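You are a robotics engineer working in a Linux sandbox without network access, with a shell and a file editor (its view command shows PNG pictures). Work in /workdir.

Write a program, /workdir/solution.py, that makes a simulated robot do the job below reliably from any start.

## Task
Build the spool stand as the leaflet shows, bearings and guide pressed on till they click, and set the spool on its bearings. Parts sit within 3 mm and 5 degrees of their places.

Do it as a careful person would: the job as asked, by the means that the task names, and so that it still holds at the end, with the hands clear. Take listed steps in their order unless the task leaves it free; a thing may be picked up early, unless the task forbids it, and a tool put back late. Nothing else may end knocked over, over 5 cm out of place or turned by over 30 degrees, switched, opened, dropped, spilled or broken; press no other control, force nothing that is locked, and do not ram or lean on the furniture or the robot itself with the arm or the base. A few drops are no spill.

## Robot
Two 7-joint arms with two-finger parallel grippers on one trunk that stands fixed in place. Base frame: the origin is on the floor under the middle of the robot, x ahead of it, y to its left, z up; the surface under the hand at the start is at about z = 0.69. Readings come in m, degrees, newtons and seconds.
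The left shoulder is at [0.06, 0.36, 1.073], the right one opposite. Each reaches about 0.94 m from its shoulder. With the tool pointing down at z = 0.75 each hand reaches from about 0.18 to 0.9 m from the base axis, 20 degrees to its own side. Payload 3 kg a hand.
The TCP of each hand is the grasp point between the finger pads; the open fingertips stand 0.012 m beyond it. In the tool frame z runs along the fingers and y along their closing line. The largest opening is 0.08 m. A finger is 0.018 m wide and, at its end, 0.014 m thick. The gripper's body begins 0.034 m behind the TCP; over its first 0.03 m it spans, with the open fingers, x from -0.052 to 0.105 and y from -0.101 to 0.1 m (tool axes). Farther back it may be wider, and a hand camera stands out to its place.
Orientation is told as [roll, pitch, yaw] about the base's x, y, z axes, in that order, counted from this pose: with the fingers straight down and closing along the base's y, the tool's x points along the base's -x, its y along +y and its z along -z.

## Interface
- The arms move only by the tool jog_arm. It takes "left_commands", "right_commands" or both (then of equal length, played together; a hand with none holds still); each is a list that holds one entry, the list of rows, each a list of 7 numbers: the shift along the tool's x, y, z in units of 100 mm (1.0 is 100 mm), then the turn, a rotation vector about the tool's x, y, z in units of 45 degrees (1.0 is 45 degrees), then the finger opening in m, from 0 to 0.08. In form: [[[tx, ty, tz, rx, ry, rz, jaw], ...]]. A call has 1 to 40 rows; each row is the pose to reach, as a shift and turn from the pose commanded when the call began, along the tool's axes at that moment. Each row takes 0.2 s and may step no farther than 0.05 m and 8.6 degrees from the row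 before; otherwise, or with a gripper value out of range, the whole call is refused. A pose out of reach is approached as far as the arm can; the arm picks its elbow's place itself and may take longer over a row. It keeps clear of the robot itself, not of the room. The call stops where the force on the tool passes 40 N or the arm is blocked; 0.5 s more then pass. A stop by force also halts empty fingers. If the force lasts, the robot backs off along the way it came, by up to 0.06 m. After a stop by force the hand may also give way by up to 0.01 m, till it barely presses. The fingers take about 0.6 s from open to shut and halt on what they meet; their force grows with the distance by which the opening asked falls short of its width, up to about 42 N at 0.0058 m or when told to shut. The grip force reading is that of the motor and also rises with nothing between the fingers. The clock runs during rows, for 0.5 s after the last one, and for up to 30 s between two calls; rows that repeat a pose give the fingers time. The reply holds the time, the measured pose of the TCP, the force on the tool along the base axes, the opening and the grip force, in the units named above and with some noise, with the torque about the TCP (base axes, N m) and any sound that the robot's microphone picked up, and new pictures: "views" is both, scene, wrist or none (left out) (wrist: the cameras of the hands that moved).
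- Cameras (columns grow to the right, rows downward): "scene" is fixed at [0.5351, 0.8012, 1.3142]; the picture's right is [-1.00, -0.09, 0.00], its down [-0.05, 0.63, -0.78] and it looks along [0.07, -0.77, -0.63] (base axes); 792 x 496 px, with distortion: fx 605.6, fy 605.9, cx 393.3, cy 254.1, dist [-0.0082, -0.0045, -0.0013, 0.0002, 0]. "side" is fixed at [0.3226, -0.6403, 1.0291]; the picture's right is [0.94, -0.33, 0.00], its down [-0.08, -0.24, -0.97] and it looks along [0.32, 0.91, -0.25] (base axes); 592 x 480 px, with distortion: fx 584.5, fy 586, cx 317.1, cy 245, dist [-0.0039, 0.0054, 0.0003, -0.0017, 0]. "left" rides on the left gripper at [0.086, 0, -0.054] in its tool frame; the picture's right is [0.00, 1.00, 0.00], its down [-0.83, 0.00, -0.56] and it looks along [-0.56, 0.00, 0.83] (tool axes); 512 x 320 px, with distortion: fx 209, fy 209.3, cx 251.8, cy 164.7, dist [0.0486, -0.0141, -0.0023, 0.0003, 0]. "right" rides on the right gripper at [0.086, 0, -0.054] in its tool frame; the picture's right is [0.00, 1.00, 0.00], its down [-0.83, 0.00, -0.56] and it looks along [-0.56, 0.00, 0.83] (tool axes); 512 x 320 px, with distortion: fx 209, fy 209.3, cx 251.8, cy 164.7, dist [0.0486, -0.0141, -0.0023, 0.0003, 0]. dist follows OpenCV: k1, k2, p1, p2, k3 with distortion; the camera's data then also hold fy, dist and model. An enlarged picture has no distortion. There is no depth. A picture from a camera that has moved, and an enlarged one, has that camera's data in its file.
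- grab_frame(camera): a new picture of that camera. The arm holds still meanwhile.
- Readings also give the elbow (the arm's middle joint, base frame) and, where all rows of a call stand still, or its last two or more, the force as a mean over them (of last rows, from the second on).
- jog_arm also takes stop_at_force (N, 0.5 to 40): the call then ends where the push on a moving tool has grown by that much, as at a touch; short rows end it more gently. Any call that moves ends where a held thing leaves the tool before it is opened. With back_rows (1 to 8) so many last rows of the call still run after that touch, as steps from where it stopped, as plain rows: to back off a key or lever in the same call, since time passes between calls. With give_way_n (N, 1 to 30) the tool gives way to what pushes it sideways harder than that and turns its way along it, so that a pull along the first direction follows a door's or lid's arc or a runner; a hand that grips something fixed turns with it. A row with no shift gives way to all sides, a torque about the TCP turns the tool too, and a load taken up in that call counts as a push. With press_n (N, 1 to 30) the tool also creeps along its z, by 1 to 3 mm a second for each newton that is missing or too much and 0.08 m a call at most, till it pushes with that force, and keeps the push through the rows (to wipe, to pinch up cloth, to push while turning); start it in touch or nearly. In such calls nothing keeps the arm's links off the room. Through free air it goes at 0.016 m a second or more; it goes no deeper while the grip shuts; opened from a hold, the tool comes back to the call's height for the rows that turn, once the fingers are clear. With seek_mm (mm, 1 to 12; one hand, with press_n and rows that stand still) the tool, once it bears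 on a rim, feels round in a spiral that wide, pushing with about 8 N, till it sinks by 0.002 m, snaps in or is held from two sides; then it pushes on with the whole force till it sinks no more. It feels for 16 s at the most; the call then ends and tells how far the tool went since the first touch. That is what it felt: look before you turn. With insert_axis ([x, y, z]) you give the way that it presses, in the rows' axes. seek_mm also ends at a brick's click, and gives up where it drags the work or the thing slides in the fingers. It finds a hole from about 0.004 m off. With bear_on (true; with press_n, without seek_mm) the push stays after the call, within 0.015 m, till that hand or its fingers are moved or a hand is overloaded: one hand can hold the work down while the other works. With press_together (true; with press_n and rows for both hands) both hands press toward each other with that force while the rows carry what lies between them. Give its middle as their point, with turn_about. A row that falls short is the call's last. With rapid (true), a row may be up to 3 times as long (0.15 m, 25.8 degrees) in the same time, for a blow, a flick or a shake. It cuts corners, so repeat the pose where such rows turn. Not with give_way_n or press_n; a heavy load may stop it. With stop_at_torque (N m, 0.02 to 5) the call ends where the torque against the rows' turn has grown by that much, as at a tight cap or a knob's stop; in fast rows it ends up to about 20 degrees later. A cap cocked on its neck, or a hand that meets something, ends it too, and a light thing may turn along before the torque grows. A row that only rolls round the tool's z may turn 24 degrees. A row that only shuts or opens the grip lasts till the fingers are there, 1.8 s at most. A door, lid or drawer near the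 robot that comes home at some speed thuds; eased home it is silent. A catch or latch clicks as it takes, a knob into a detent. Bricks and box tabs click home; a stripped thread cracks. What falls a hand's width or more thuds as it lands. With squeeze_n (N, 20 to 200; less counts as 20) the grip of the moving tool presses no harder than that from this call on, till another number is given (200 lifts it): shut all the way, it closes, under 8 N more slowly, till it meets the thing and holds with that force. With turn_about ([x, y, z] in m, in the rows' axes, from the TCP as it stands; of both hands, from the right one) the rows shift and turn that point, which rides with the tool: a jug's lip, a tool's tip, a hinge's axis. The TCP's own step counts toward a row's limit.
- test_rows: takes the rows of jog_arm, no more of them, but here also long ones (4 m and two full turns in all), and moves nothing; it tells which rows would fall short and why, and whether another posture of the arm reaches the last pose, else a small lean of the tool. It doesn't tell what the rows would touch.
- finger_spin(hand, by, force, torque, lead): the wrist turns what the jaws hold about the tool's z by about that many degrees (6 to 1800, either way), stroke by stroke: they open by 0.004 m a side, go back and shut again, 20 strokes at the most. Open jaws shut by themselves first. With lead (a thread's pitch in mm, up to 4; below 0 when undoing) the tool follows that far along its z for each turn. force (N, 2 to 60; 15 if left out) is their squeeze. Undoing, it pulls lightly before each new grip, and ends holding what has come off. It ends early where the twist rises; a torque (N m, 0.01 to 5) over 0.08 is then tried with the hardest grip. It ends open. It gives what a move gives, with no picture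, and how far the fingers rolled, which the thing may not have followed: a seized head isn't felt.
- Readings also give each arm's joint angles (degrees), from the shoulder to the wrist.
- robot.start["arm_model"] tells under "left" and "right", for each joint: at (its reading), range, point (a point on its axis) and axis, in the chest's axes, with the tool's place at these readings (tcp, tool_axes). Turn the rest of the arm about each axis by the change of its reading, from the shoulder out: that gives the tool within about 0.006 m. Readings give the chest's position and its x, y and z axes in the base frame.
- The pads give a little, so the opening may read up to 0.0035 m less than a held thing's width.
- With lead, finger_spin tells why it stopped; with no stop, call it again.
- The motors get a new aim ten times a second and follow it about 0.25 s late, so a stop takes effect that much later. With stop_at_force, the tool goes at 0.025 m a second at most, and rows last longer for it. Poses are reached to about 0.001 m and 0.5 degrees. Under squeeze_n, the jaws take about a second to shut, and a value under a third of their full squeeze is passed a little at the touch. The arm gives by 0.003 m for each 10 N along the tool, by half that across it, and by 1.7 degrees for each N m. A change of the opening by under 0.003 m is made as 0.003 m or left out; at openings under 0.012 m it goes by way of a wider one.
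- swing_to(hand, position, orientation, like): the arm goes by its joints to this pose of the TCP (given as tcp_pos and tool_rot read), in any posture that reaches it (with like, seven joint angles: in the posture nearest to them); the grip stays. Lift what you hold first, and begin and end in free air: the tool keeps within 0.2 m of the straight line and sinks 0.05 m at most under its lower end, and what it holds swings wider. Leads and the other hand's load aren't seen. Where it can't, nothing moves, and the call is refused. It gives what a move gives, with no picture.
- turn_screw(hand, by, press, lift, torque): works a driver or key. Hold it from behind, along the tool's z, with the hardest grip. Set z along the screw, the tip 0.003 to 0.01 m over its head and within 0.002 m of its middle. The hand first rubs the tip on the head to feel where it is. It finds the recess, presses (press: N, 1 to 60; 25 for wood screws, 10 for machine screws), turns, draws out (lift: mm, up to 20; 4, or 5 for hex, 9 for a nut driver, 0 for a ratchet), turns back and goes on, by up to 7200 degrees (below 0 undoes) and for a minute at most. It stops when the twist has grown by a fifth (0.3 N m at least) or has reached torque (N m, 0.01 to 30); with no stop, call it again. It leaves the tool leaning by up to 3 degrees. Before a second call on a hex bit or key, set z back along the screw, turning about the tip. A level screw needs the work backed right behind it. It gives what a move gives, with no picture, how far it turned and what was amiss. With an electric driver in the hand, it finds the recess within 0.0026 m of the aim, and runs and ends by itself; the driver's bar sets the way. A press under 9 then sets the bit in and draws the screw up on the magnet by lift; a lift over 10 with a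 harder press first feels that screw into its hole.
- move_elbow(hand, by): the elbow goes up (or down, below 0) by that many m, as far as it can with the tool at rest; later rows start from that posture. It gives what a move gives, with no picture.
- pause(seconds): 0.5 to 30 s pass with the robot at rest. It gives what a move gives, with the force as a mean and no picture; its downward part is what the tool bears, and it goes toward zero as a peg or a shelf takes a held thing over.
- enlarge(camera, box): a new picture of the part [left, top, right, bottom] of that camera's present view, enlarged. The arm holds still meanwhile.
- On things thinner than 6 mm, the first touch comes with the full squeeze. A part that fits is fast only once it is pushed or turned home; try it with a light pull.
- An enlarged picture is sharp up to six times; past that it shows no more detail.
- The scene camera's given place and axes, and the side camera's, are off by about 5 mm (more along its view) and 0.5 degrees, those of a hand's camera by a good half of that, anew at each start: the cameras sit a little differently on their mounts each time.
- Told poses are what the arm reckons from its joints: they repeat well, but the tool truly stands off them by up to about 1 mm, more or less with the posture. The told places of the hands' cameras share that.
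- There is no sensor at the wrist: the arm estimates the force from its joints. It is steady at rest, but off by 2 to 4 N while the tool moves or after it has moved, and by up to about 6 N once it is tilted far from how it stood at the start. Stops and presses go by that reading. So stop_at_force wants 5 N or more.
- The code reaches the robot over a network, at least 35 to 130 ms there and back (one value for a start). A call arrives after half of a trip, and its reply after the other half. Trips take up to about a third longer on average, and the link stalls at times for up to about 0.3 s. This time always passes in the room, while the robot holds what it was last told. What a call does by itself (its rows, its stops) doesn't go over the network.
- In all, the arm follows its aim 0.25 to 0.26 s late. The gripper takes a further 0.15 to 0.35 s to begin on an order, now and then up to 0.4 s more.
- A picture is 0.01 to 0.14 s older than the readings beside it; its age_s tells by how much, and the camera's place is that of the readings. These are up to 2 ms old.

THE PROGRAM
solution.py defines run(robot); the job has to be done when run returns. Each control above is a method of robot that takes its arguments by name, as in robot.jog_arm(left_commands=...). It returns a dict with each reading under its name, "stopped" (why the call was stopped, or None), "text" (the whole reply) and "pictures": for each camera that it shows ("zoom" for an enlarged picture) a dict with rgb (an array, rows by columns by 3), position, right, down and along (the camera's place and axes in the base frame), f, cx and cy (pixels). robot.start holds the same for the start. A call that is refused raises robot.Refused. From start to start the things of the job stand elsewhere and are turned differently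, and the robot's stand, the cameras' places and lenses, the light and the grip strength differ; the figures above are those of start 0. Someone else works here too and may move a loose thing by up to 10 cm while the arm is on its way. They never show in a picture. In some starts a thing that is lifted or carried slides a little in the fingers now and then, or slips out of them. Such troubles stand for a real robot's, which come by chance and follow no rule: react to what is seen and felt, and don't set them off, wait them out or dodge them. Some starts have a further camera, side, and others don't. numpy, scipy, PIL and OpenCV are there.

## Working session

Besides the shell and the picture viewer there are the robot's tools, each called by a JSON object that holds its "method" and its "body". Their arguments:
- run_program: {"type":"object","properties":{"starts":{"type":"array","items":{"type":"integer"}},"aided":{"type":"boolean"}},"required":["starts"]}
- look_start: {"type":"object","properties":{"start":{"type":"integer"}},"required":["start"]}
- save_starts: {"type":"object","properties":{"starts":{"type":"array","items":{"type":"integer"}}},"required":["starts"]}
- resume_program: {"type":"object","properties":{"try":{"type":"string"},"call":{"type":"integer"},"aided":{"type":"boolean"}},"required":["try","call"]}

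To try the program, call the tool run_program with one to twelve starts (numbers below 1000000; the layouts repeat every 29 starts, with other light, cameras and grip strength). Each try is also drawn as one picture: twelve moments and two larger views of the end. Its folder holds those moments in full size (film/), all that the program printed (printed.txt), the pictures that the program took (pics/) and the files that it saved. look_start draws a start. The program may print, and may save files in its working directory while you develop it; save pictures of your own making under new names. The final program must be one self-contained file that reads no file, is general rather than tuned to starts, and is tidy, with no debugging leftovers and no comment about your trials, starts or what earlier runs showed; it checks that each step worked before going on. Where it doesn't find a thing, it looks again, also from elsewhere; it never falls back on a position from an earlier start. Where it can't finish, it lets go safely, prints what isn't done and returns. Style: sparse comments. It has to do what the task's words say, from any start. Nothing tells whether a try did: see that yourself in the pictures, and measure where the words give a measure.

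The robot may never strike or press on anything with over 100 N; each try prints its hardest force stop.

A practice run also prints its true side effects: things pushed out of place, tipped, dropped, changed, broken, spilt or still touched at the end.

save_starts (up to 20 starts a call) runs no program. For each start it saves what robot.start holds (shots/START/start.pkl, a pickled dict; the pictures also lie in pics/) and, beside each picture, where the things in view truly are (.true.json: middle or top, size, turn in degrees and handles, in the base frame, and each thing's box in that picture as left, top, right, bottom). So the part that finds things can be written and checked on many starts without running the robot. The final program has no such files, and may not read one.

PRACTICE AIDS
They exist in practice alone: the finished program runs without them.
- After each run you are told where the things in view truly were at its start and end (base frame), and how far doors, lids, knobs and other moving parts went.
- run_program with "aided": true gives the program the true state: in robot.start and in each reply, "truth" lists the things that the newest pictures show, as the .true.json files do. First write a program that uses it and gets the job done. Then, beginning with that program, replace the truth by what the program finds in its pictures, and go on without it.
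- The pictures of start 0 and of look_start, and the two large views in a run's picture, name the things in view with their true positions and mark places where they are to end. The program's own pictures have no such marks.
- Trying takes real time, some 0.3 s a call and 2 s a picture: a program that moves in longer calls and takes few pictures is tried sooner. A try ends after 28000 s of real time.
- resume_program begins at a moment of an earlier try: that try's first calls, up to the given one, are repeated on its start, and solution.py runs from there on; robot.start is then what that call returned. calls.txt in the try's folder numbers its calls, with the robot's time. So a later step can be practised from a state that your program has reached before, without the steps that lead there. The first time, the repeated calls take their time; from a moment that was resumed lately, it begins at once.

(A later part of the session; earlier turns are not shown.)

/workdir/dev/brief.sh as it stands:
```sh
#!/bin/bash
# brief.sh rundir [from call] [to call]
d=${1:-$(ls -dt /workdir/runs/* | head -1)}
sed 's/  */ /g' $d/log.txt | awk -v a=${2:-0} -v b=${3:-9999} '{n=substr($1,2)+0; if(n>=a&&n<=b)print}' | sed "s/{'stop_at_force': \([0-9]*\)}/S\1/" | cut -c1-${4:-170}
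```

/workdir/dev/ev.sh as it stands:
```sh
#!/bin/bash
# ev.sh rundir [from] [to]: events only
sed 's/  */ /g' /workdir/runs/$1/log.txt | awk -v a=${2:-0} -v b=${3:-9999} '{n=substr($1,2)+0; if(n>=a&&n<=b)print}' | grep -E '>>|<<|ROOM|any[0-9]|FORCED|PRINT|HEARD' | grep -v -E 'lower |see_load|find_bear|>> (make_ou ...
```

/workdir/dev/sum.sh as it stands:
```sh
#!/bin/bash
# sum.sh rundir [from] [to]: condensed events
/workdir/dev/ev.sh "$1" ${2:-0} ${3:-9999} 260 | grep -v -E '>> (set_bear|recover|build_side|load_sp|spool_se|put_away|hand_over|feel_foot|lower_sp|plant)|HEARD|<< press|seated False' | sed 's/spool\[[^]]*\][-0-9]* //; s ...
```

{"method": "run_program", "body": {"starts": [137,138,139,140,141,142,143,144,145,146,147,148], "aided": true}}

```text
start 137: the program ran to its end; ended at 1218 s after 509 calls; force stops 0; side effects: none; picture: runs/074_start137/film.png
truly, at the start (base frame, m): stand base middle [0.725, 0.087, 0.698], turned -73.0 degrees; side frame middle [0.501, 0.276, 0.699], turned -94.0 degrees; side frame middle [0.639, 0.319, 0.699], turned 87.0 degrees; sample spool middle [0.711, -0.074, 0.766], turned -12.0 degrees; ball bearing middle [0.592, 0.048, 0.705], turned -110.0 degrees; ball bearing middle [0.574, -0.002, 0.705], turned -110.0 degrees; ball bearing middle [0.556, -0.052, 0.705], turned -110.0 degrees; ball bearing middle [0.538, -0.101, 0.705], turned -110.0 degrees; filament guide middle [0.52, -0.151, 0.733], turned -110.0 degrees; spool cradle middle [0.711, -0.074, 0.698], turned -12.0 degrees; peg board middle [0.556, -0.052, 0.699], turned -110.0 degrees; roller middle [0.765, -0.539, 0.749], turned -90.0 degrees; roller middle [0.771, -0.591, 0.749], turned -90.0 degrees
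truly, at the end (base frame, m): stand base middle [0.638, 0.179, 0.698], turned -77.0 degrees; side frame middle [0.613, 0.186, 0.721], turned 102.0 degrees; side frame middle [0.658, 0.196, 0.721], turned -77.0 degrees; sample spool middle [0.636, 0.191, 0.793], turned -77.0 degrees; ball bearing middle [0.645, 0.236, 0.724], turned 102.0 degrees; ball bearing middle [0.664, 0.154, 0.724], turned 102.0 degrees; ball bearing middle [0.626, 0.145, 0.724], turned 102.0 degrees; ball bearing middle [0.607, 0.227, 0.724], turned 103.0 degrees; filament guide middle [0.653, 0.111, 0.735], turned -78.0 degrees; roller middle [0.765, -0.539, 0.749], turned -90.0 degrees
truly, parts that move: spare teaching panel stop button slides from 0 (shut) to 5 (open) mm: 0 at the start, 0 to 0 on the way, 0 at the end
the first frame: the frame is not where it was
the first frame: forced drop of the frame
the second frame: forced drop of the frame
The stand is built and carries the spool.

start 138: the program ran to its end; ended at 1171 s after 458 calls; force stops 0; side effects: none; picture: runs/074_start138/film.png
truly, at the start (base frame, m): stand base middle [0.791, 0.024, 0.698], turned 108.0 degrees; side frame middle [0.719, 0.351, 0.699], turned -83.0 degrees; side frame middle [0.819, 0.211, 0.699], turned -16.0 degrees; sample spool middle [0.861, -0.14, 0.766], turned -1.0 degrees; ball bearing middle [0.658, 0.03, 0.705], turned -93.0 degrees; ball bearing middle [0.656, -0.023, 0.705], turned -93.0 degrees; ball bearing middle [0.653, -0.076, 0.705], turned -93.0 degrees; ball bearing middle [0.651, -0.129, 0.705], turned -93.0 degrees; filament guide middle [0.648, -0.182, 0.733], turned -93.0 degrees; peg board middle [0.653, -0.076, 0.699], turned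 -93.0 degrees
truly, at the end (base frame, m): stand base middle [0.729, 0.187, 0.698], turned 112.0 degrees; side frame middle [0.815, 0.368, 0.699], turned 178.0 degrees; side frame middle [0.68, 0.65, 0.699], turned 30.0 degrees; sample spool middle [0.861, -0.14, 0.766], turned -1.0 degrees; ball bearing middle [0.857, 0.363, 0.703], turned -153.0 degrees; ball bearing middle [0.773, 0.367, 0.703], turned -153.0 degrees; ball bearing middle [0.653, -0.076, 0.705], turned -93.0 degrees; ball bearing middle [0.651, -0.129, 0.705], turned -93.0 degrees; filament guide middle [0.648, -0.182, 0.733], turned -93.0 degrees
the first frame: forced drop of the frame
the first frame: the left hand has no room there
the first frame: the left hand has no room there
the first frame: the left hand has no room there
the first frame: the left hand has no room there
the first frame: the left hand has no room there
the first frame: the left hand has no room there

start 139: the program ran to its end; ended at 1145 s after 472 calls; force stops 0; side effects: none; picture: runs/074_start139/film.png
truly, at the start (base frame, m): stand base middle [0.759, 0.141, 0.698], turned 161.0 degrees; side frame middle [0.605, 0.353, 0.699], turned 95.0 degrees; side frame middle [0.759, 0.288, 0.699], turned -146.0 degrees; sample spool middle [0.716, -0.013, 0.766], turned -26.0 degrees; ball bearing middle [0.564, 0.165, 0.705], turned -89.0 degrees; ball bearing middle [0.565, 0.112, 0.705], turned -89.0 degrees; ball bearing middle [0.565, 0.059, 0.705], turned -89.0 degrees; ball bearing middle [0.566, 0.006, 0.705], turned -89.0 degrees; filament guide middle [0.567, -0.047, 0.733], turned -89.0 degrees; spool cradle middle [0.716, -0.013, 0.698], turned -26.0 degrees; peg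 board middle [0.565, 0.059, 0.699], turned -89.0 degrees; leaflet middle [0.996, 0.093, 0.823], turned -90.0 degrees
truly, at the end (base frame, m): stand base middle [0.712, 0.277, 0.698], turned 161.0 degrees; side frame middle [0.715, 0.251, 0.721], turned 161.0 degrees; side frame middle [0.731, 0.296, 0.721], turned -19.0 degrees; sample spool middle [0.723, 0.273, 0.793], turned -19.0 degrees; ball bearing middle [0.756, 0.241, 0.724], turned -19.0 degrees; ball bearing middle [0.677, 0.268, 0.724], turned -19.0 degrees; ball bearing middle [0.69, 0.306, 0.724], turned 174.0 degrees; ball bearing middle [0.769, 0.279, 0.724], turned -19.0 degrees; filament guide middle [0.646, 0.3, 0.735], turned -19.0 degrees
the first frame: forced drop of the frame
the first frame: forced drop of the frame
the second frame: the frame slipped out of the left hand
The stand is built and carries the spool.

start 140: the program ran to its end; ended at 1173 s after 480 calls; force stops 0; side effects: none; picture: runs/074_start140/film.png
truly, at the start (base frame, m): stand base middle [0.814, 0.097, 0.698], turned -104.0 degrees; side frame middle [0.648, 0.334, 0.699], turned 66.0 degrees; side frame middle [0.778, 0.297, 0.699], turned 94.0 degrees; sample spool middle [0.795, -0.087, 0.766], turned 1.0 degrees; ball bearing middle [0.606, 0.173, 0.705], turned -91.0 degrees; ball bearing middle [0.605, 0.12, 0.705], turned -91.0 degrees; ball bearing middle [0.604, 0.067, 0.705], turned -91.0 degrees; ball bearing middle [0.603, 0.014, 0.705], turned -91.0 degrees; filament guide middle [0.601, -0.039, 0.733], turned -91.0 degrees; peg board middle [0.604, 0.067, 0.699], turned -91.0 degrees; spool cradle middle [0.795, -0.087, 0.698], turned 1.0 degrees
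truly, at the end (base frame, m): stand base middle [0.671, 0.309, 0.698], turned -92.0 degrees; side frame middle [0.695, 0.32, 0.721], turned -92.0 degrees; side frame middle [0.648, 0.322, 0.721], turned 88.0 degrees; sample spool middle [0.672, 0.321, 0.793], turned 88.0 degrees; ball bearing middle [0.693, 0.362, 0.724], turned 88.0 degrees; ball bearing middle [0.69, 0.278, 0.724], turned 88.0 degrees; ball bearing middle [0.651, 0.28, 0.724], turned -92.0 degrees; ball bearing middle [0.654, 0.364, 0.724], turned -92.0 degrees; filament guide middle [0.669, 0.239, 0.735], turned -92.0 degrees
the first frame: forced drop of the frame
the first frame: forced drop of the frame
The stand is built and carries the spool.

start 141: the program ran to its end; ended at 1780 s after 733 calls; force stops 0; side effects: none; picture: runs/074_start141/film.png
truly, at the start (base frame, m): stand base middle [0.782, 0.087, 0.698], turned 108.0 degrees; side frame middle [0.595, 0.349, 0.699], turned -70.0 degrees; side frame middle [0.645, 0.085, 0.699], turned -90.0 degrees; sample spool middle [0.762, -0.17, 0.766], turned 0.0 degrees; ball bearing middle [0.546, 0.029, 0.705], turned -91.0 degrees; ball bearing middle [0.546, -0.024, 0.705], turned -91.0 degrees; ball bearing middle [0.545, -0.077, 0.705], turned -91.0 degrees; ball bearing middle [0.544, -0.13, 0.705], turned -91.0 degrees; filament guide middle [0.544, -0.183, 0.733], turned -91.0 degrees; spool cradle middle [0.762, -0.17, 0.698], turned 0.0 degrees; peg board middle [0.545, -0.077, 0.699], turned -91.0 degrees
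truly, at the end (base frame, m): stand base middle [0.707, 0.119, 0.698], turned 113.0 degrees; side frame middle [0.69, 0.099, 0.721], turned 112.0 degrees; side frame middle [0.733, 0.117, 0.721], turned -67.0 degrees; sample spool middle [0.712, 0.108, 0.793], turned -67.0 degrees; ball bearing middle [0.709, 0.062, 0.724], turned 112.0 degrees; ball bearing middle [0.677, 0.139, 0.724], turned 112.0 degrees; ball bearing middle [0.714, 0.155, 0.724], turned -67.0 degrees; ball bearing middle [0.746, 0.077, 0.724], turned -67.0 degrees; filament guide middle [0.68, 0.184, 0.735], turned -67.0 degrees
the first frame: forced drop of the frame
the first frame: the frame slipped out of the left hand
the first frame: the frame slipped out of the left hand
the first frame: forced drop of the frame
the first frame: the frame does not go into its slot
The stand is built and carries the spool.

start 142: the program ran to its end; ended at 1047 s after 420 calls; force stops 0; side effects: none; picture: runs/074_start142/film.png
truly, at the start (base frame, m): stand base middle [0.804, 0.016, 0.698], turned -100.0 degrees; side frame middle [0.681, 0.137, 0.699], turned -117.0 degrees; side frame middle [0.767, 0.309, 0.699], turned 102.0 degrees; sample spool middle [0.819, -0.149, 0.766], turned 19.0 degrees; ball bearing middle [0.674, 0.02, 0.705], turned -86.0 degrees; ball bearing middle [0.677, -0.033, 0.705], turned -86.0 degrees; ball bearing middle [0.68, -0.086, 0.705], turned -86.0 degrees; ball bearing middle [0.684, -0.139, 0.705], turned -86.0 degrees; filament guide middle [0.687, -0.192, 0.733], turned -86.0 degrees; peg board middle [0.68, -0.086, 0.699], turned -86.0 degrees; spool cradle middle [0.819, -0.149, 0.698], turned 19.0 degrees
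truly, at the end (base frame, m): stand base middle [0.738, 0.295, 0.698], turned -106.0 degrees; side frame middle [0.72, 0.313, 0.721], turned 74.0 degrees; side frame middle [0.764, 0.3, 0.721], turned -106.0 degrees; sample spool middle [0.742, 0.306, 0.793], turned 87.0 degrees; ball bearing middle [0.772, 0.341, 0.724], turned 74.0 degrees; ball bearing middle [0.749, 0.261, 0.724], turned 74.0 degrees; ball bearing middle [0.712, 0.271, 0.724], turned 68.0 degrees; ball bearing middle [0.735, 0.352, 0.724], turned 72.0 degrees; filament guide middle [0.719, 0.228, 0.735], turned 75.0 degrees
the first frame: forced drop of the frame
the first frame: forced drop of the frame
The stand is built and carries the spool.

start 143: the program ran to its end; ended at 2270 s after 992 calls; force stops 0; side effects: none; picture: runs/074_start143/film.png
truly, at the start (base frame, m): stand base middle [0.79, 0.11, 0.698], turned -79.0 degrees; side frame middle [0.684, 0.156, 0.699], turned -91.0 degrees; side frame middle [0.706, 0.312, 0.699], turned -8.0 degrees; sample spool middle [0.84, -0.177, 0.766], turned 25.0 degrees; ball bearing middle [0.682, 0.016, 0.705], turned -93.0 degrees; ball bearing middle [0.678, -0.037, 0.705], turned -93.0 degrees; ball bearing middle [0.675, -0.09, 0.705], turned -93.0 degrees; ball bearing middle [0.672, -0.143, 0.705], turned -93.0 degrees; filament guide middle [0.669, -0.196, 0.733], turned -93.0 degrees; peg board middle [0.675, -0.09, 0.699], turned -93.0 degrees; spool cradle middle [0.84, -0.177, 0.698], turned 25.0 degrees
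truly, at the end (base frame, m): stand base middle [0.723, 0.208, 0.698], turned -82.0 degrees; side frame middle [0.742, 0.178, 0.715], turned 118.0 degrees; side frame middle [0.745, 0.223, 0.721], turned -82.0 degrees; sample spool middle [0.84, -0.177, 0.766], turned 25.0 degrees; ball bearing middle [0.735, 0.264, 0.724], turned -82.0 degrees; ball bearing middle [0.747, 0.181, 0.724], turned -82.0 degrees; ball bearing middle [0.765, 0.142, 0.711], turned 62.0 degrees; ball bearing middle [0.726, 0.217, 0.711], turned 95.0 degrees; filament guide middle [0.669, -0.196, 0.733], turned -93.0 degrees
the first frame: the bearing slipped out of the left hand
the second frame: forced drop of the frame
the second frame: the frame slipped out of the left hand
the second frame: forced drop of the frame
the second frame: the frame slipped out of the left hand
the second frame: the frame slipped out of the left hand
the second frame: the frame slipped out of the left hand
the second frame: the frame slipped out of the left hand
the second frame: there is no getting at the frame
the second frame: there is no getting at the frame
the second frame: the frame slipped out of the left hand
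the second frame: the frame slipped out of the left hand
the second frame: the frame slipped out of the left hand
the second frame: the frame slipped out of the left hand
the second frame: the fingers touched something on their way to the frame
Not done: the second frame, the guide, the spool

start 144: the program ran to its end; ended at 1158 s after 471 calls; force stops 0; side effects: none; picture: runs/074_start144/film.png
truly, at the start (base frame, m): stand base middle [0.795, 0.107, 0.698], turned 84.0 degrees; side frame middle [0.576, 0.281, 0.699], turned -93.0 degrees; side frame middle [0.779, 0.284, 0.699], turned -92.0 degrees; sample spool middle [0.747, -0.061, 0.766], turned 6.0 degrees; ball bearing middle [0.598, 0.102, 0.705], turned -83.0 degrees; ball bearing middle [0.605, 0.05, 0.705], turned -83.0 degrees; ball bearing middle [0.611, -0.003, 0.705], turned -83.0 degrees; ball bearing middle [0.618, -0.055, 0.705], turned -83.0 degrees; filament guide middle [0.624, -0.108, 0.733], turned -83.0 degrees; peg board middle [0.611, -0.003, 0.699], turned -83.0 degrees; spool cradle middle [0.747, -0.061, 0.698], turned 6.0 degrees
truly, at the end (base frame, m): stand base middle [0.669, 0.255, 0.698], turned 92.0 degrees; side frame middle [0.693, 0.244, 0.721], turned -88.0 degrees; side frame middle [0.646, 0.243, 0.721], turned 92.0 degrees; sample spool middle [0.67, 0.244, 0.793], turned -88.0 degrees; ball bearing middle [0.687, 0.286, 0.724], turned -91.0 degrees; ball bearing middle [0.691, 0.202, 0.724], turned -89.0 degrees; ball bearing middle [0.652, 0.201, 0.724], turned 91.0 degrees; ball bearing middle [0.649, 0.285, 0.724], turned 92.0 degrees; filament guide middle [0.667, 0.325, 0.735], turned -89.0 degrees
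truly, parts that move: spare teaching panel stop button slides from 0 (shut) to 5 (open) mm: 0 at the start, 0 to 0 on the way, 0 at the end
the first frame: forced drop of the frame
the first frame: forced drop of the frame
The stand is built and carries the spool.

start 145: the program ran to its end; ended at 1201 s after 510 calls; force stops 0; side effects: none; picture: runs/074_start145/film.png
truly, at the start (base frame, m): stand base middle [0.706, 0.13, 0.698], turned -111.0 degrees; side frame middle [0.541, 0.195, 0.699], turned -16.0 degrees; side frame middle [0.603, 0.361, 0.699], turned 157.0 degrees; sample spool middle [0.668, -0.139, 0.766], turned -11.0 degrees; ball bearing middle [0.527, 0.108, 0.705], turned -82.0 degrees; ball bearing middle [0.534, 0.056, 0.705], turned -82.0 degrees; ball bearing middle [0.541, 0.003, 0.705], turned -82.0 degrees; ball bearing middle [0.548, -0.049, 0.705], turned -82.0 degrees; filament guide middle [0.555, -0.102, 0.733], turned -82.0 degrees; peg board middle [0.541, 0.003, 0.699], turned -82.0 degrees; spool cradle middle [0.668, -0.139, 0.698], turned -11.0 degrees
truly, at the end (base frame, m): stand base middle [0.686, 0.147, 0.698], turned -108.0 degrees; side frame middle [0.668, 0.166, 0.721], turned 72.0 degrees; side frame middle [0.712, 0.151, 0.721], turned -108.0 degrees; sample spool middle [0.69, 0.159, 0.793], turned 72.0 degrees; ball bearing middle [0.722, 0.193, 0.724], turned 72.0 degrees; ball bearing middle [0.695, 0.113, 0.724], turned 72.0 degrees; ball bearing middle [0.658, 0.125, 0.724], turned 72.0 degrees; ball bearing middle [0.684, 0.205, 0.724], turned 72.0 degrees; filament guide middle [0.664, 0.081, 0.735], turned -108.0 degrees; roller middle [0.765, -0.539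, 0.749], turned -90.0 degrees
truly, parts that move: spare teaching panel stop button slides from 0 (shut) to 5 (open) mm: 0 at the start, 0 to 0 on the way, 0 at the end
the first frame: the frame slipped out of the left hand
the first frame: forced drop of the frame
the second frame: forced drop of the frame
The stand is built and carries the spool.

start 146: the program ran to its end; ended at 1123 s after 479 calls; force stops 0; side effects: none; picture: runs/074_start146/film.png
truly, at the start (base frame, m): stand base middle [0.752, 0.034, 0.698], turned 53.0 degrees; side frame middle [0.581, 0.32, 0.699], turned 69.0 degrees; side frame middle [0.739, 0.278, 0.699], turned 94.0 degrees; sample spool middle [0.763, -0.164, 0.766], turned -19.0 degrees; ball bearing middle [0.555, 0.164, 0.705], turned -86.0 degrees; ball bearing middle [0.558, 0.111, 0.705], turned -86.0 degrees; ball bearing middle [0.561, 0.058, 0.705], turned -86.0 degrees; ball bearing middle [0.565, 0.005, 0.705], turned -86.0 degrees; filament guide middle [0.568, -0.048, 0.733], turned -86.0 degrees; spool cradle middle [0.763, -0.164, 0.698], turned -19.0 degrees; peg board middle [0.561, 0.058, 0.699], turned -86.0 degrees
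truly, at the end (base frame, m): stand base middle [0.685, 0.25, 0.698], turned 68.0 degrees; side frame middle [0.659, 0.248, 0.721], turned 68.0 degrees; side frame middle [0.702, 0.23, 0.721], turned -112.0 degrees; sample spool middle [0.681, 0.239, 0.793], turned 68.0 degrees; ball bearing middle [0.647, 0.208, 0.724], turned -112.0 degrees; ball bearing middle [0.679, 0.285, 0.724], turned -113.0 degrees; ball bearing middle [0.714, 0.271, 0.724], turned 66.0 degrees; ball bearing middle [0.683, 0.193, 0.724], turned 68.0 degrees; filament guide middle [0.712, 0.315, 0.735], turned -112.0 degrees
truly, parts that move: spare teaching panel stop button slides from 0 (shut) to 5 (open) mm: 0 at the start, 0 to 0 on the way, 0 at the end
the first frame: forced drop of the frame
the first frame: forced drop of the frame
The stand is built and carries the spool.

start 147: the program ran to its end; ended at 1213 s after 500 calls; force stops 0; side effects: none; picture: runs/074_start147/film.png
truly, at the start (base frame, m): stand base middle [0.767, -0.094, 0.698], turned 90.0 degrees; side frame middle [0.576, 0.258, 0.699], turned -101.0 degrees; side frame middle [0.79, 0.088, 0.699], turned 58.0 degrees; sample spool middle [0.756, -0.287, 0.766], turned 10.0 degrees; ball bearing middle [0.575, -0.001, 0.705], turned -97.0 degrees; ball bearing middle [0.568, -0.053, 0.705], turned -97.0 degrees; ball bearing middle [0.561, -0.106, 0.705], turned -97.0 degrees; ball bearing middle [0.555, -0.158, 0.705], turned -97.0 degrees; filament guide middle [0.548, -0.211, 0.733], turned -97.0 degrees; peg board middle [0.561, -0.106, 0.699], turned -97.0 degrees; spool cradle middle [0.756, -0.287, 0.698], turned 10.0 degrees
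truly, at the end (base frame, m): stand base middle [0.663, 0.138, 0.698], turned 93.0 degrees; side frame middle [0.64, 0.125, 0.721], turned 92.0 degrees; side frame middle [0.687, 0.127, 0.721], turned -88.0 degrees; sample spool middle [0.664, 0.126, 0.793], turned -85.0 degrees; ball bearing middle [0.646, 0.083, 0.724], turned 92.0 degrees; ball bearing middle [0.642, 0.167, 0.724], turned 92.0 degrees; ball bearing middle [0.682, 0.169, 0.724], turned 90.0 degrees; ball bearing middle [0.683, 0.085, 0.723], turned 80.0 degrees; filament guide middle [0.66, 0.208, 0.735], turned -88.0 degrees
the first frame: the frame is not where it was
the first frame: forced drop of the frame
the first frame: forced drop of the frame
The stand is built and carries the spool.

start 148: the program ran to its end; ended at 1766 s after 699 calls; force stops 0; side effects: none; picture: runs/074_start148/film.png
truly, at the start (base frame, m): stand base middle [0.764, -0.048, 0.698], turned 90.0 degrees; side frame middle [0.575, 0.225, 0.699], turned 25.0 degrees; side frame middle [0.801, 0.201, 0.699], turned 97.0 degrees; sample spool middle [0.749, -0.245, 0.766], turned -7.0 degrees; ball bearing middle [0.575, -0.031, 0.705], turned -83.0 degrees; ball bearing middle [0.581, -0.084, 0.705], turned -83.0 degrees; ball bearing middle [0.588, -0.137, 0.705], turned -83.0 degrees; ball bearing middle [0.594, -0.189, 0.705], turned -83.0 degrees; filament guide middle [0.6, -0.242, 0.733], turned -83.0 degrees; peg board middle [0.588, -0.137, 0.699], turned -83.0 degrees; spool cradle middle [0.749, -0.245, 0.698], turned -7.0 degrees; leaflet middle [0.975, 0.04, 0.823], turned -86.0 degrees
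truly, at the end (base frame, m): stand base middle [0.66, 0.12, 0.698], turned 89.0 degrees; side frame middle [0.607, 0.507, 0.699], turned 59.0 degrees; side frame middle [0.636, 0.108, 0.721], turned 89.0 degrees; sample spool middle [0.749, -0.245, 0.766], turned -7.0 degrees; ball bearing middle [0.639, 0.066, 0.724], turned -91.0 degrees; ball bearing middle [0.641, 0.15, 0.724], turned -91.0 degrees; ball bearing middle [0.583, 0.473, 0.703], turned -30.0 degrees; ball bearing middle [0.613, 0.553, 0.709], turned -59.0 degrees; filament guide middle [0.6, -0.242, 0.733], turned -83.0 degrees; peg board middle [0.588, -0.137, 0.699], turned -83.0 degrees; spool cradle middle [0.749, -0.245, 0.698], turned -7.0 degrees; leaflet middle [0.975, 0.04, 0.823], turned -86.0 degrees
the first frame: forced drop of the frame
the first frame: forced drop of the frame
the second frame: the bearing slipped out of the left hand
the second frame: no loose bearing is to be had
the second frame: no loose bearing is to be had
the second frame: no loose bearing is to be had
the second frame: no loose bearing is to be had
the second frame: no loose bearing is to be had
the second frame: no loose bearing is to be had
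```

```bash
cd /workdir; dev/sum.sh 074_start138 | tail -40 | cut -c1-200; echo; dev/sum.sh 074_start148 | tail -42 | cut -c1-200
```

```text
[215] any112 frame share 0.88 7.7s
[215] << make_out frame [692.67 628.43 692.61] [ 0.32 -0.04 30.19] False tilt 0
[217] any113 frame share 0.93 6.4s
[217] << make_out frame [816.79 392.71 694.22] [ -3.31 0.02 177.62] False tilt 3
[251] ROOM base[729 187 706]112 frame[693 628 693]30 frame[817 393 694]178 guide[ 648 -182 694]-94 next table[ 604 -248 690]0
[251] >> check_pins frame
[253] << gaps [-0.32, -0.69]
[253] PRINT the first frame: the left hand has no room there
[269] any132 frame share 0.91 10.0s
[269] << make_out frame [692.59 628.05 692.88] [ 0.34 -0.13 30.14] False tilt 0
[271] any133 frame share 0.87 14.1s
[271] << make_out frame [816.24 392.54 693.31] [ -0.4 0.04 177.67] False tilt 0
[303] ROOM base[729 187 706]112 frame[693 628 693]30 frame[816 393 693]178 guide[ 648 -182 694]-94 next table[ 604 -248 690]0
[303] >> check_pins frame
[306] << gaps [-0.32, -0.47]
[306] PRINT the first frame: the left hand has no room there
[321] any152 frame share 0.90 5.6s
[321] << make_out frame [692.55 628.06 693.17] [ 0.13 -0.12 30.2 ] False tilt 0
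[324] any153 frame share 0.87 4.7s
[324] << make_out frame [816.54 392.83 693.2 ] [ -0.13 -0.01 177.67] False tilt 0
[356] ROOM base[729 187 706]112 frame[693 628 693]30 frame[817 393 693]178 guide[ 648 -183 694]-93 next table[ 604 -248 690]0
[356] >> check_pins frame
[359] << gaps [-0.36, -0.54]
[359] PRINT the first frame: the left hand has no room there
[372] any172 frame share 0.89 16.3s
[372] << make_out frame [692.79 628.08 692.75] [ 0.38 -0.09 30.19] False tilt 0
[374] any173 frame share 0.91 12.1s
[374] << make_out frame [816.71 392.8 692.74] [ -0.62 0.05 177.66] False tilt 1
[407] ROOM base[729 187 706]112 frame[693 628 693]30 frame[817 393 693]178 guide[ 648 -182 694]-94 next table[ 604 -248 690]0
[407] >> check_pins frame
[410] << gaps [-0.29, -0.63]
[410] PRINT the first frame: the left hand has no room there
[423] any192 frame share 0.90 6.2s
[423] << make_out frame [692.58 628.15 692.89] [ 0.08 -0.03 30.17] False tilt 0
[425] any193 frame share 0.88 6.2s
[425] << make_out frame [816.35 392.87 693.11] [ -0.2 -0.02 177.67] False tilt 0
[456] ROOM base[729 187 706]112 frame[693 628 693]30 frame[816 393 693]178 guide[ 648 -183 694]-93 next table[ 604 -248 690]0
[456] >> check_pins frame
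[458] << gaps [-0.32, -0.65]
[458] PRINT the first frame: the left hand has no room there

[430] >> pick left bearing 0.04 
[433] PRINT the second frame: no loose bearing is to be had
[448] any167 frame share 0.80 5.0s
[448] << make_out frame [626.1 495.97 693.09] [ 1.55 0.02 59.36] False tilt 2
[481] ROOM base[662 120 706]89 frame[626 496 693]59 guide[ 601 -243 694]-77 next table[ 504 -296 690]0
[481] >> check_pins frame
[484] << gaps [-1.54, None]
[489] >> pick left bearing 0.04 
[493] >> pick left bearing 0.04 
[495] >> pick left bearing 0.04 
[497] >> pick left bearing 0.04 
[500] PRINT the second frame: no loose bearing is to be had
[517] any192 frame share 0.80 5.4s
[517] << make_out frame [626.38 495.8 693.43] [ 1.11 -0.07 59.22] False tilt 1
[548] ROOM base[662 120 706]89 frame[626 496 693]59 guide[ 601 -243 694]-83 next table[ 504 -296 690]0
[548] >> check_pins frame
[551] << gaps [-1.85, None]
[556] >> pick left bearing 0.04 
[560] >> pick left bearing 0.04 
[562] >> pick left bearing 0.04 
[564] >> pick left bearing 0.04 
[566] PRINT the second frame: no loose bearing is to be had
[582] any217 frame share 0.79 5.4s
[582] << make_out frame [627.56 495.37 693.42] [ 0.94 -0.07 58.94] False tilt 1
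[614] ROOM base[662 120 706]89 frame[628 495 693]59 guide[ 600 -243 694]-82 next table[ 504 -296 690]0
[614] >> check_pins frame
[617] << gaps [-2.01, None]
[622] >> pick left bearing 0.04 
[626] >> pick left bearing 0.04 
[628] >> pick left bearing 0.04 
[630] >> pick left bearing 0.04 
[632] PRINT the second frame: no loose bearing is to be had
[647] any242 frame share 0.79 5.0s
[647] << make_out frame [628.44 494.84 693.36] [ 0.93 -0.13 58.9 ] False tilt 1
[680] ROOM base[663 120 706]89 frame[628 495 693]59 guide[ 600 -243 694]-83 next table[ 504 -296 690]0
[680] >> check_pins frame
[683] << gaps [-1.62, None]
[688] >> pick left bearing 0.04 
[692] >> pick left bearing 0.04 
[694] >> pick left bearing 0.04 
[696] >> pick left bearing 0.04 
[699] PRINT the second frame: no loose bearing is to be had
```

```bash
cd /workdir; dev/sum.sh 074_start143 | grep -v "any\|gaps" | tail -90 | cut -c1-170
```

```text
[56] >> check_pins frame
[58] >> pick left bearing 0.04 
[67] PRINT the first frame: the bearing slipped out of the left hand
[81] << make_out frame [675.16 601.66 694.04] [ -0.6 -0.05 -74.78] False tilt 1
[83] << make_out frame [738.34 434.07 693.04] [-1.12 -0.03 15.11] False tilt 1
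[115] ROOM base[722 204 706]-82 frame[675 602 694]-75 frame[738 434 693]15 guide[ 666 -198 694]-95 next table[ 600 -248 690]0
[115] >> check_pins frame
[122] >> pick left bearing 0.04 
[126] >> pick left bearing 0.04 
[144] >> check_pins frame
[148] >> pick left frame 0.036 
[166] >> pass_frame_back
[186] << insert 6.6
[195] >> check_pins frame
[199] >> pick left bearing 0.04 
[222] >> pick left bearing 0.04 
[247] >> check_pins frame
[251] >> pick left frame 0.036 
[270] >> pass_frame_back
[283] FORCED DROP frame [715.8 206.2 765.2] [-170.5 14. 93.5]
[283] PRINT the second frame: forced drop of the frame
[300] << make_out frame [705.23 170.3 715.12] [169.92 -0.73 110.42] True tilt 170
[332] ROOM base[719 227 706]-82 frame[705 170 715]110/tilt170 guide[ 666 -198 694]-95 next table[ 600 -248 690]0
[332] >> move_aside frame
[332] >> pick left frame 0.066 
[339] PRINT the second frame: the frame slipped out of the left hand
[354] << make_out frame [718.87 170.17 715.85] [170.34 -0.77 112.78] True tilt 170
[385] ROOM base[722 207 706]-82 frame[719 170 716]113/tilt170 guide[ 666 -197 694]-95 next table[ 600 -248 690]0
[385] >> move_aside frame
[385] >> pick left frame 0.066 
[392] FORCED DROP frame [759.1 140.3 754.4] [-172.2 -2.5 111.8]
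[392] PRINT the second frame: forced drop of the frame
[408] << make_out frame [713.77 169.96 716.03] [170.56 -0.95 108.48] True tilt 171
[442] ROOM base[722 208 706]-82 frame[714 170 716]108/tilt171 guide[ 666 -198 694]-96 next table[ 600 -248 690]0
[442] >> move_aside frame
[442] >> pick left frame 0.066 
[450] PRINT the second frame: the frame slipped out of the left hand
[465] << make_out frame [714.61 172.8 715.74] [170.34 -0.72 106. ] True tilt 170
[497] ROOM base[722 208 706]-82 frame[715 173 716]106/tilt170 guide[ 666 -197 694]-97 next table[ 600 -248 690]0
[497] >> move_aside frame
[497] >> pick left frame 0.066 
[504] PRINT the second frame: the frame slipped out of the left hand
[519] << make_out frame [707.72 169.98 715.3 ] [170.15 -0.64 105.39] True tilt 170
[554] ROOM base[718 231 706]-82 frame[708 170 715]105/tilt170 guide[ 666 -198 694]-96 next table[ 600 -248 690]0
[554] >> move_aside frame
[554] >> pick left frame 0.066 
[561] PRINT the second frame: the frame slipped out of the left hand
[575] << make_out frame [701.13 167.69 715.26] [170.4 -0.46 106.31] True tilt 170
[612] ROOM base[719 229 706]-82 frame[701 168 715]106/tilt170 guide[ 666 -197 694]-96 next table[ 600 -248 690]0
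[612] >> move_aside frame
[612] >> pick left frame 0.066 
[619] PRINT the second frame: the frame slipped out of the left hand
[635] << make_out frame [749.14 223.21 695.9 ] [85.86 0.13 97.95] True tilt 86
[667] ROOM base[703 205 706]-82 frame[749 223 696]98/tilt86 guide[ 665 -197 694]-96 next table[ 600 -248 690]0
[667] >> move_aside frame
[667] >> pick left frame 0.036 
[667] >> nudge frame
[667] PRINT the second frame: there is no getting at the frame
[681] << make_out frame [749.25 223.13 696.14] [85.8 0.17 97.89] True tilt 86
[715] ROOM base[703 205 706]-82 frame[749 223 696]98/tilt86 guide[ 666 -198 694]-95 next table[ 600 -248 690]0
[715] >> move_aside frame
[715] >> pick left frame 0.036 
[715] >> nudge frame
[715] PRINT the second frame: there is no getting at the frame
[726] << make_out frame [715.1 165.86 715.9 ] [169.63 -1.3 116.22] True tilt 170
[759] ROOM base[703 205 706]-82 frame[715 166 716]116/tilt170 guide[ 666 -198 694]-95 next table[ 600 -248 690]0
[759] >> move_aside frame
[759] >> pick left frame 0.066 
[766] PRINT the second frame: the frame slipped out of the left hand
[781] << make_out frame [712.66 172.4 715.1 ] [170.1 -0.69 105.38] True tilt 170
[814] ROOM base[722 208 706]-82 frame[713 172 715]105/tilt170 guide[ 666 -197 694]-98 next table[ 600 -248 690]0
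[814] >> move_aside frame
[814] >> pick left frame 0.066 
[821] PRINT the second frame: the frame slipped out of the left hand
[836] << make_out frame [711.6 173.3 715.2] [170.32 -0.47 103.28] True tilt 170
[870] ROOM base[722 208 706]-82 frame[712 173 715]103/tilt170 guide[ 666 -198 694]-96 next table[ 600 -248 690]0
[870] >> move_aside frame
[870] >> pick left frame 0.066 
[877] PRINT the second frame: the frame slipped out of the left hand
[894] << make_out frame [716.61 166.99 716.08] [169.86 -1.06 118.06] True tilt 170
[926] ROOM base[711 202 706]-92 frame[717 167 716]118/tilt170 guide[ 666 -197 694]-96 next table[ 600 -248 690]0
[926] >> move_aside frame
[926] >> pick left frame 0.066 
[933] PRINT the second frame: the frame slipped out of the left hand
[947] << make_out frame [744.8 136.18 771.7 ] [-91.48 67.44 -67.2 ] True tilt 91
[979] ROOM base[711 202 706]-92 frame[745 136 772]-67/tilt91 guide[ 666 -198 694]-95 next table[ 600 -248 690]0
[979] >> move_aside frame
[979] >> pick left frame 0.04 
[985] PRINT the second frame: the fingers touched something on their way to the frame
[992] PRINT Not done: the second frame, the guide, the spool
```

```bash
cd /workdir; dev/sum.sh 074_start138 | head -24 | cut -c1-200; dev/brief.sh runs/074_start138 160 200 170 | grep -v "fit\|off" | head -50;  dev/brief.sh runs/074_start138 251 254 170
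```

```text
[17] ROOM base[791 25 706]108 frame[692 348 694]-83 frame[810 187 694]-15 guide[ 648 -182 694]-99 next table[ 604 -248 690]0
[17] >> move_aside frame
[17] >> pick left frame 0.036 
[28] >> move_aside frame
[28] >> pick left frame 0.036 
[57] ROOM base[725 80 706]107 frame[691 628 694]30 frame[684 464 694]-75 guide[ 648 -182 694]-93 next table[ 604 -248 690]0
[71] ROOM base[754 182 706]109 frame[691 628 694]30 frame[685 464 694]-75 guide[ 648 -183 694]-93 next table[ 604 -248 690]0
[87] ROOM base[729 188 706]112 frame[691 628 694]30 frame[684 464 694]-75 guide[ 648 -182 694]-93 next table[ 604 -248 690]0
[87] >> check_pins frame
[90] << gaps [None, None]
[90] >> pick left bearing 0.04 
[111] >> pick left bearing 0.04 
[134] >> check_pins frame
[138] << gaps [0.08, -0.0]
[138] >> pick left frame 0.036 
[148] FORCED DROP frame [820.6 352. 730.7] [-156.1 -5.7 -178.1]
[148] PRINT the first frame: forced drop of the frame
[162] any92 frame share 0.93 13.9s
[162] << make_out frame [692.43 628.17 692.98] [ 0.54 -0.13 30.14] False tilt 1
[164] any93 frame share 0.87 8.5s
[164] << make_out frame [816.62 392.85 693.25] [ -0.53 0.05 177.66] False tilt 1
[198] ROOM base[729 187 706]112 frame[692 628 693]30 frame[817 393 693]178 guide[ 648 -182 694]-94 next table[ 604 -248 690]0
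[198] >> check_pins frame
[200] << gaps [-0.35, -0.7]
[160] jog r t=428.0 [ 419.6 -480.5 1019.8] [-0.1 0. 0.1] F [ 0.7 1.9 -0.7] w 0.08 q [-12 153 -12] 
[160] >> make_out frame
[161] jog l t=435.0 [678.4 650.1 859.6] [-0.1 0. 30.1] F [-0.6 -0.8 -0.5] w 0.08 q [-23 94 -7] 
[162] any92 frame share 0.93 13.9s
[162] << make_out frame [692.43 628.17 692.98] rpy[ 0.54 -0.13 30.14] False tilt 1
[162] >> make_out frame
[163] jog l t=446.8 [814.3 366.9 860.3] [-0.1 -0.2 0.2] F [-1.7 -1.3 -0.3] w 0.08 q [-14 71 -6] 
[164] any93 frame share 0.87 8.5s
[164] << make_out frame [816.62 392.85 693.25] rpy[ -0.53 0.05 177.66] False tilt 1
[164] >> find_bearings
[165] jog l t=460.2 [539.1 791.6 999.2] [-0.1 -0.3 0.1] F [-1.1 -1.9 -0.3] w 0.08 q [-26 101 -49] 
[166] jog l t=461.4 [540.4 791.8 999.9] [0.1 0.2 0.1] F [-2.1 -1.1 -1. ] w 0.08 q [-27 101 -49] 
[168] jog l t=464.3 [601.4 737. 999.9] [ 0.2 0.3 -0.3] F [-0.9 -1.1 -1.1] w 0.08 q [-24 97 -42] 
[170] jog l t=467.6 [634.1 685.4 999.6] [ 0.2 0.2 -0.2] F [-2.5 -0.1 -0.3] w 0.08 q [-25 97 -36] 
[172] jog l t=472.1 [540.3 551.9 999.4] [-0.1 0.3 -0.2] F [-1. 0.5 -0.3] w 0.08 q [-23 129 -22] 
[174] jog l t=475.4 [679.9 551.7 999.1] [-0.1 0.1 -0.2] F [-2. -1.8 -1.7] w 0.08 q [-19 100 -22] 
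[176] jog l t=478.9 [699.9 521.3 999.2] [-0.1 0.1 -0.2] F [-2. -0.5 -0.9] w 0.08 q [-17 97 -19] 
[178] jog l t=484.5 [ 540.1 311.8 1000.1] [ 0. 0.2 -0.1] F [-0.6 0.2 -0.2] w 0.08 q [ -9 136 6] 
[180] jog l t=487.9 [680. 311.9 998.9] [-0.1 0.1 -0.2] F [-2.1 -1.8 -0.7] w 0.08 q [ -8 107 2] 
[182] jog l t=491.0 [719.2 318. 998.9] [-0.1 0.2 -0.2] F [-1.7 0. 0.3] w 0.08 q [-11 97 0] 
[183] jog l t=492.2 [ 718.4 318.4 1000.3] [0.3 0. 0.3] F [-1.5 -0.7 -0.8] w 0.08 q [-11 97 0] 
[185] jog l t=498.2 [541.2 72.3 999.9] [-0.1 0.1 0.3] F [-0.5 0.7 0.5] w 0.08 q [ 0 121 30] 
[186] jog l t=499.4 [539.8 71.1 999.7] [ 0.3 -0.1 -0.2] F [-0.3 -0.2 0.4] w 0.08 q [ 0 121 31] 
[188] jog l t=502.4 [658.2 80.6 999.9] [ 0.3 -0.1 -0.2] F [-0.9 -0.3 -1.4] w 0.08 q [-2 97 24] 
[189] jog l t=503.6 [ 658.7 82.1 1000.1] [-0.1 0.1 0.3] F [-1.7 -1.4 -1.4] w 0.08 q [-2 97 24] 
[191] jog l t=506.9 [ 676.8 126. 1000.1] [-0.1 0.1 0.3] F [-0.9 -2.5 -0.1] w 0.08 q [-3 97 20] 
[193] jog l t=513.1 [ 504.7 -128.5 1000.7] [-0.1 0.1 0.3] F [ 0.2 0.8 -1.7] w 0.08 q [ 5 97 49] 
[195] jog l t=515.7 [ 562.6 -68. 1000.1] [-0.1 0.1 0.3] F [-2.4 -1.5 -0.3] w 0.08 q [ 3 97 41] 
[197] jog l t=518.7 [ 602.1 -15.8 1000.7] [-0.1 0.1 0.3] F [-2.4 -0.4 -1. ] w 0.08 q [ 2 97 35] 
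[198] ROOM spool[ 858 -140 766]-1 base[729 187 706]112 frame[692 628 693]30 frame[817 393 693]178 guide[ 648 -182 694]-94 next table[ 604 -248 690]0
[198] >> build_side 1
[198] >> place_base
[198] >> fetch_frame 
[198] >> check_pins frame
[199] jog l t=526.9 [815.4 383. 753.1] [ 0.2 0. -2.4] F [-0.6 -0.9 -0.5] w 0.08 q [-4 66 -6] 
[200] << gaps [-0.35, -0.7]
[200] >> press 0.012 34 frame
[200] !! press the left hand has no room there
[200] !! fetch_frame the left hand has no room there
[200] !! build_side the left hand has no room there
[200] PRINT the first frame: the left hand has no room there
[200] >> recover False
[251] ROOM spool[ 858 -140 766]-2 base[729 187 706]112 frame[693 628 693]30 frame[817 393 694]178 guide[ 648 -182 694]-94 next table[ 604 -248 690]0
[251] >> build_side 1
[251] >> place_base
[251] >> fetch_frame 
[251] >> fit_bearings frame
[251] >> check_pins frame
[252] jog l t=658.2 [815.7 383.2 753. ] [ 0. -0.1 -2.1] F [-1.4 -1.5 -0.8] w 0.08 q [ 3 66 -1] 
[253] fit114 orange share 0.89 [816.1 392.59 693.34] rpy[ -0.07 0.03 177.69] moved [ 0.68 0.14 -0.66] [-0.07 0.03 0.07]
[253] fit115 fit_bearing share 1.00 [856.92 362.8 705.51] rpy[ -0.07 0.03 177.69] tilt 0
[253] fit116 fit_bearing share 0.97 [772.8 366.28 705.09] rpy[ -0.07 0.03 177.69] tilt 0
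[253] << gaps [-0.32, -0.69]
[253] >> press 0.012 34 frame
[253] !! press the left hand has no room there
[253] !! fit_bearings the left hand has no room there
[253] !! fetch_frame the left hand has no room there
[253] !! build_side the left hand has no room there
[253] PRINT the first frame: the left hand has no room there
[253] >> recover False
[254] jog l t=659.9 [815.8 383.2 753. ] [ 0. -0.1 -2.1] F [-1.3 -1.5 -0.8] w 0.08 q [ 3 66 -1] 
```

```bash
cd /workdir; dev/brief.sh runs/074_start143 332 340 170; dev/brief.sh runs/074_start143 442 451 170; ls runs/074_start143/any*.jpg | head -5; grep -n "fit.*orange" runs/074_start143/log.txt | awk -F'[][]' '$2>=332 && $2<=452' | cut -c1-120
```

```text
[332] ROOM spool[ 834 -178 766]25 base[719 227 706]-82 frame[705 170 715]110/tilt170 guide[ 666 -198 694]-95 next table[ 600 -248 690]0
[332] >> build_side -1
[332] >> move_aside frame
[332] >> pick left frame 0.066 
[333] jog l t=780.0 [602.4 -16.6 999.9] [0. 0.1 0.1] F [-2. -0.9 0.9] w 0.08 q [14 97 39] 
[334] jog l t=785.6 [748. 140.9 757.7] [ -7.1 0.4 -69.7] F [-2.1 -0.3 1.1] w 0.0661 q [ 19 72 -46] 
[335] fit112 orange share 0.89 [705.68 170.8 714.87] rpy[169.72 -0.26 110.22] moved [0.3 0.54 0.35] [-0.2 -0.49 0.11]
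[336] jog l t=786.9 [747.4 140.7 750. ] [ -6.8 -0.1 -69.7] F [0. 0.2 1.5] w 0.0661 q [ 19 72 -46] 
[336] >> lower left 
[337] jog l t=789.5 [745.1 139.7 730.3] [ -6.8 -0.1 -69.7] F [-1.3 -1. 3.5] w 0.0661 q [ 18 71 -45] S10 
[337] << lower -0.31
[338] jog l t=792.6 [746.9 138.8 737.7] [ -7.3 -0.3 -69.7] F [-0.7 -1. 11.5] w 0.0186 q [ 19 71 -46] 
[338] off [ 2.3 -1.5 7.1] 0.8
[339] jog l t=794.4 [745.3 138.5 759.5] [ -7. -0.3 -69.8] F [-0.7 -0.4 7.2] w 0.0078 q [ 21 73 -45] 
[339] !! pick the frame slipped out of the left hand
[339] !! move_aside the frame slipped out of the left hand
[339] !! build_side the frame slipped out of the left hand
[339] PRINT the second frame: the frame slipped out of the left hand
[339] >> recover False
[340] jog l t=796.9 [745.2 138.3 761.2] [ -7. -0.4 -69.8] F [ 0.3 -0.1 -0.1] w 0.02 q [ 21 73 -45] 
[340] off [ 0.6 -2. 5.6] 0.7
[442] ROOM spool[ 835 -177 766]26 base[722 208 706]-82 frame[714 170 716]108/tilt171 guide[ 666 -198 694]-96 next table[ 600 -248 690]0
[442] >> build_side -1
[442] >> move_aside frame
[442] >> pick left frame 0.066 
[443] jog l t=1025.5 [ 602. -17.1 1000.3] [-0.2 -0.3 -0.1] F [-1.3 0.5 1. ] w 0.0798 q [14 97 38] 
[444] jog l t=1031.0 [755.9 138.4 759.3] [ -7.3 0.9 -71.5] F [0.3 0.5 0.1] w 0.0658 q [ 19 67 -47] 
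[445] fit144 orange share 0.62 [714.92 172.53 718.05] rpy[167.87 -4.51 106.43] moved [ 2.11 2.21 -1.65] [-2.78 3.11 2.67]
[446] jog l t=1035.2 [754.3 137.9 751.8] [ -4.8 4.3 -73.7] F [-0.3 0.3 0.4] w 0.0658 q [ 17 67 -46] 
[446] off [ 1.2 -0.9 0.4] 0.3
[447] jog l t=1036.3 [752.8 138.8 751.8] [ -4.8 4.2 -73.6] F [ 0.5 -2.4 0.6] w 0.0658 q [ 17 68 -46] 
[447] >> lower left 
[448] jog l t=1039.1 [751.1 138.4 731.7] [ -4.8 4.3 -73.6] F [0.6 0.3 0.3] w 0.0658 q [ 16 67 -46] S10 
[448] << lower 0.26
[449] jog l t=1045.0 [753.2 137. 738.5] [ -5.2 3.9 -73.6] F [ 0.2 -0.5 10.1] w 0.0177 q [ 16 66 -47] 
[449] off [ 1.7 -1.3 7.1] 0.7
[450] jog l t=1046.8 [751.2 137.2 759.1] [ -5. 4. -73.7] F [-1.8 -0.7 2. ] w 0.0081 q [ 17 69 -46] 
[450] !! pick the frame slipped out of the left hand
[450] !! move_aside the frame slipped out of the left hand
[450] !! build_side the frame slipped out of the left hand
[450] PRINT the second frame: the frame slipped out of the left hand
[450] >> recover False
[451] jog l t=1048.2 [751.2 138.5 755.9] [ -4.8 4.7 -73.7] F [-0.3 0.3 1.7] w 0.0203 q [ 16 69 -46] 
runs/074_start143/any051.jpg
runs/074_start143/any052.jpg
runs/074_start143/any109.jpg
runs/074_start143/any125.jpg
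runs/074_start143/any141.jpg
543:[335] fit112 orange share 0.89 [705.68 170.8  714.87] rpy[169.72  -0.26 110.22] moved [0.3  0.54 0.35] [-0.2  -0.49 
575:[350] fit122 orange share 0.66 [735.33 159.76 694.  ] rpy[  0.    0.  -67.3] moved [14.56  2.78  0.  ] [ 0.   0.  -1
576:[350] fit123 orange share 0.74 [733.01 182.11 694.  ] rpy[  0.     0.   -67.06] moved [-6.8   9.75  0.  ] [ 0.    0.
609:[388] fit128 orange share 0.73 [719.92 170.38 716.26] rpy[170.76  -2.29 111.7 ] moved [-0.2   1.11 -0.23] [0.39 1.32
644:[404] fit138 orange share 0.73 [732.86 161.18 694.  ] rpy[  0.     0.   -70.55] moved [4.95 4.36 0.  ] [ 0.    0.   
645:[404] fit139 orange share 0.84 [729.19 181.93 694.  ] rpy[  0.     0.   -70.41] moved [-15.49   9.45   0.  ] [ 0.   
683:[445] fit144 orange share 0.62 [714.92 172.53 718.05] rpy[167.87  -4.51 106.43] moved [ 2.11  2.21 -1.65] [-2.78  3.
```

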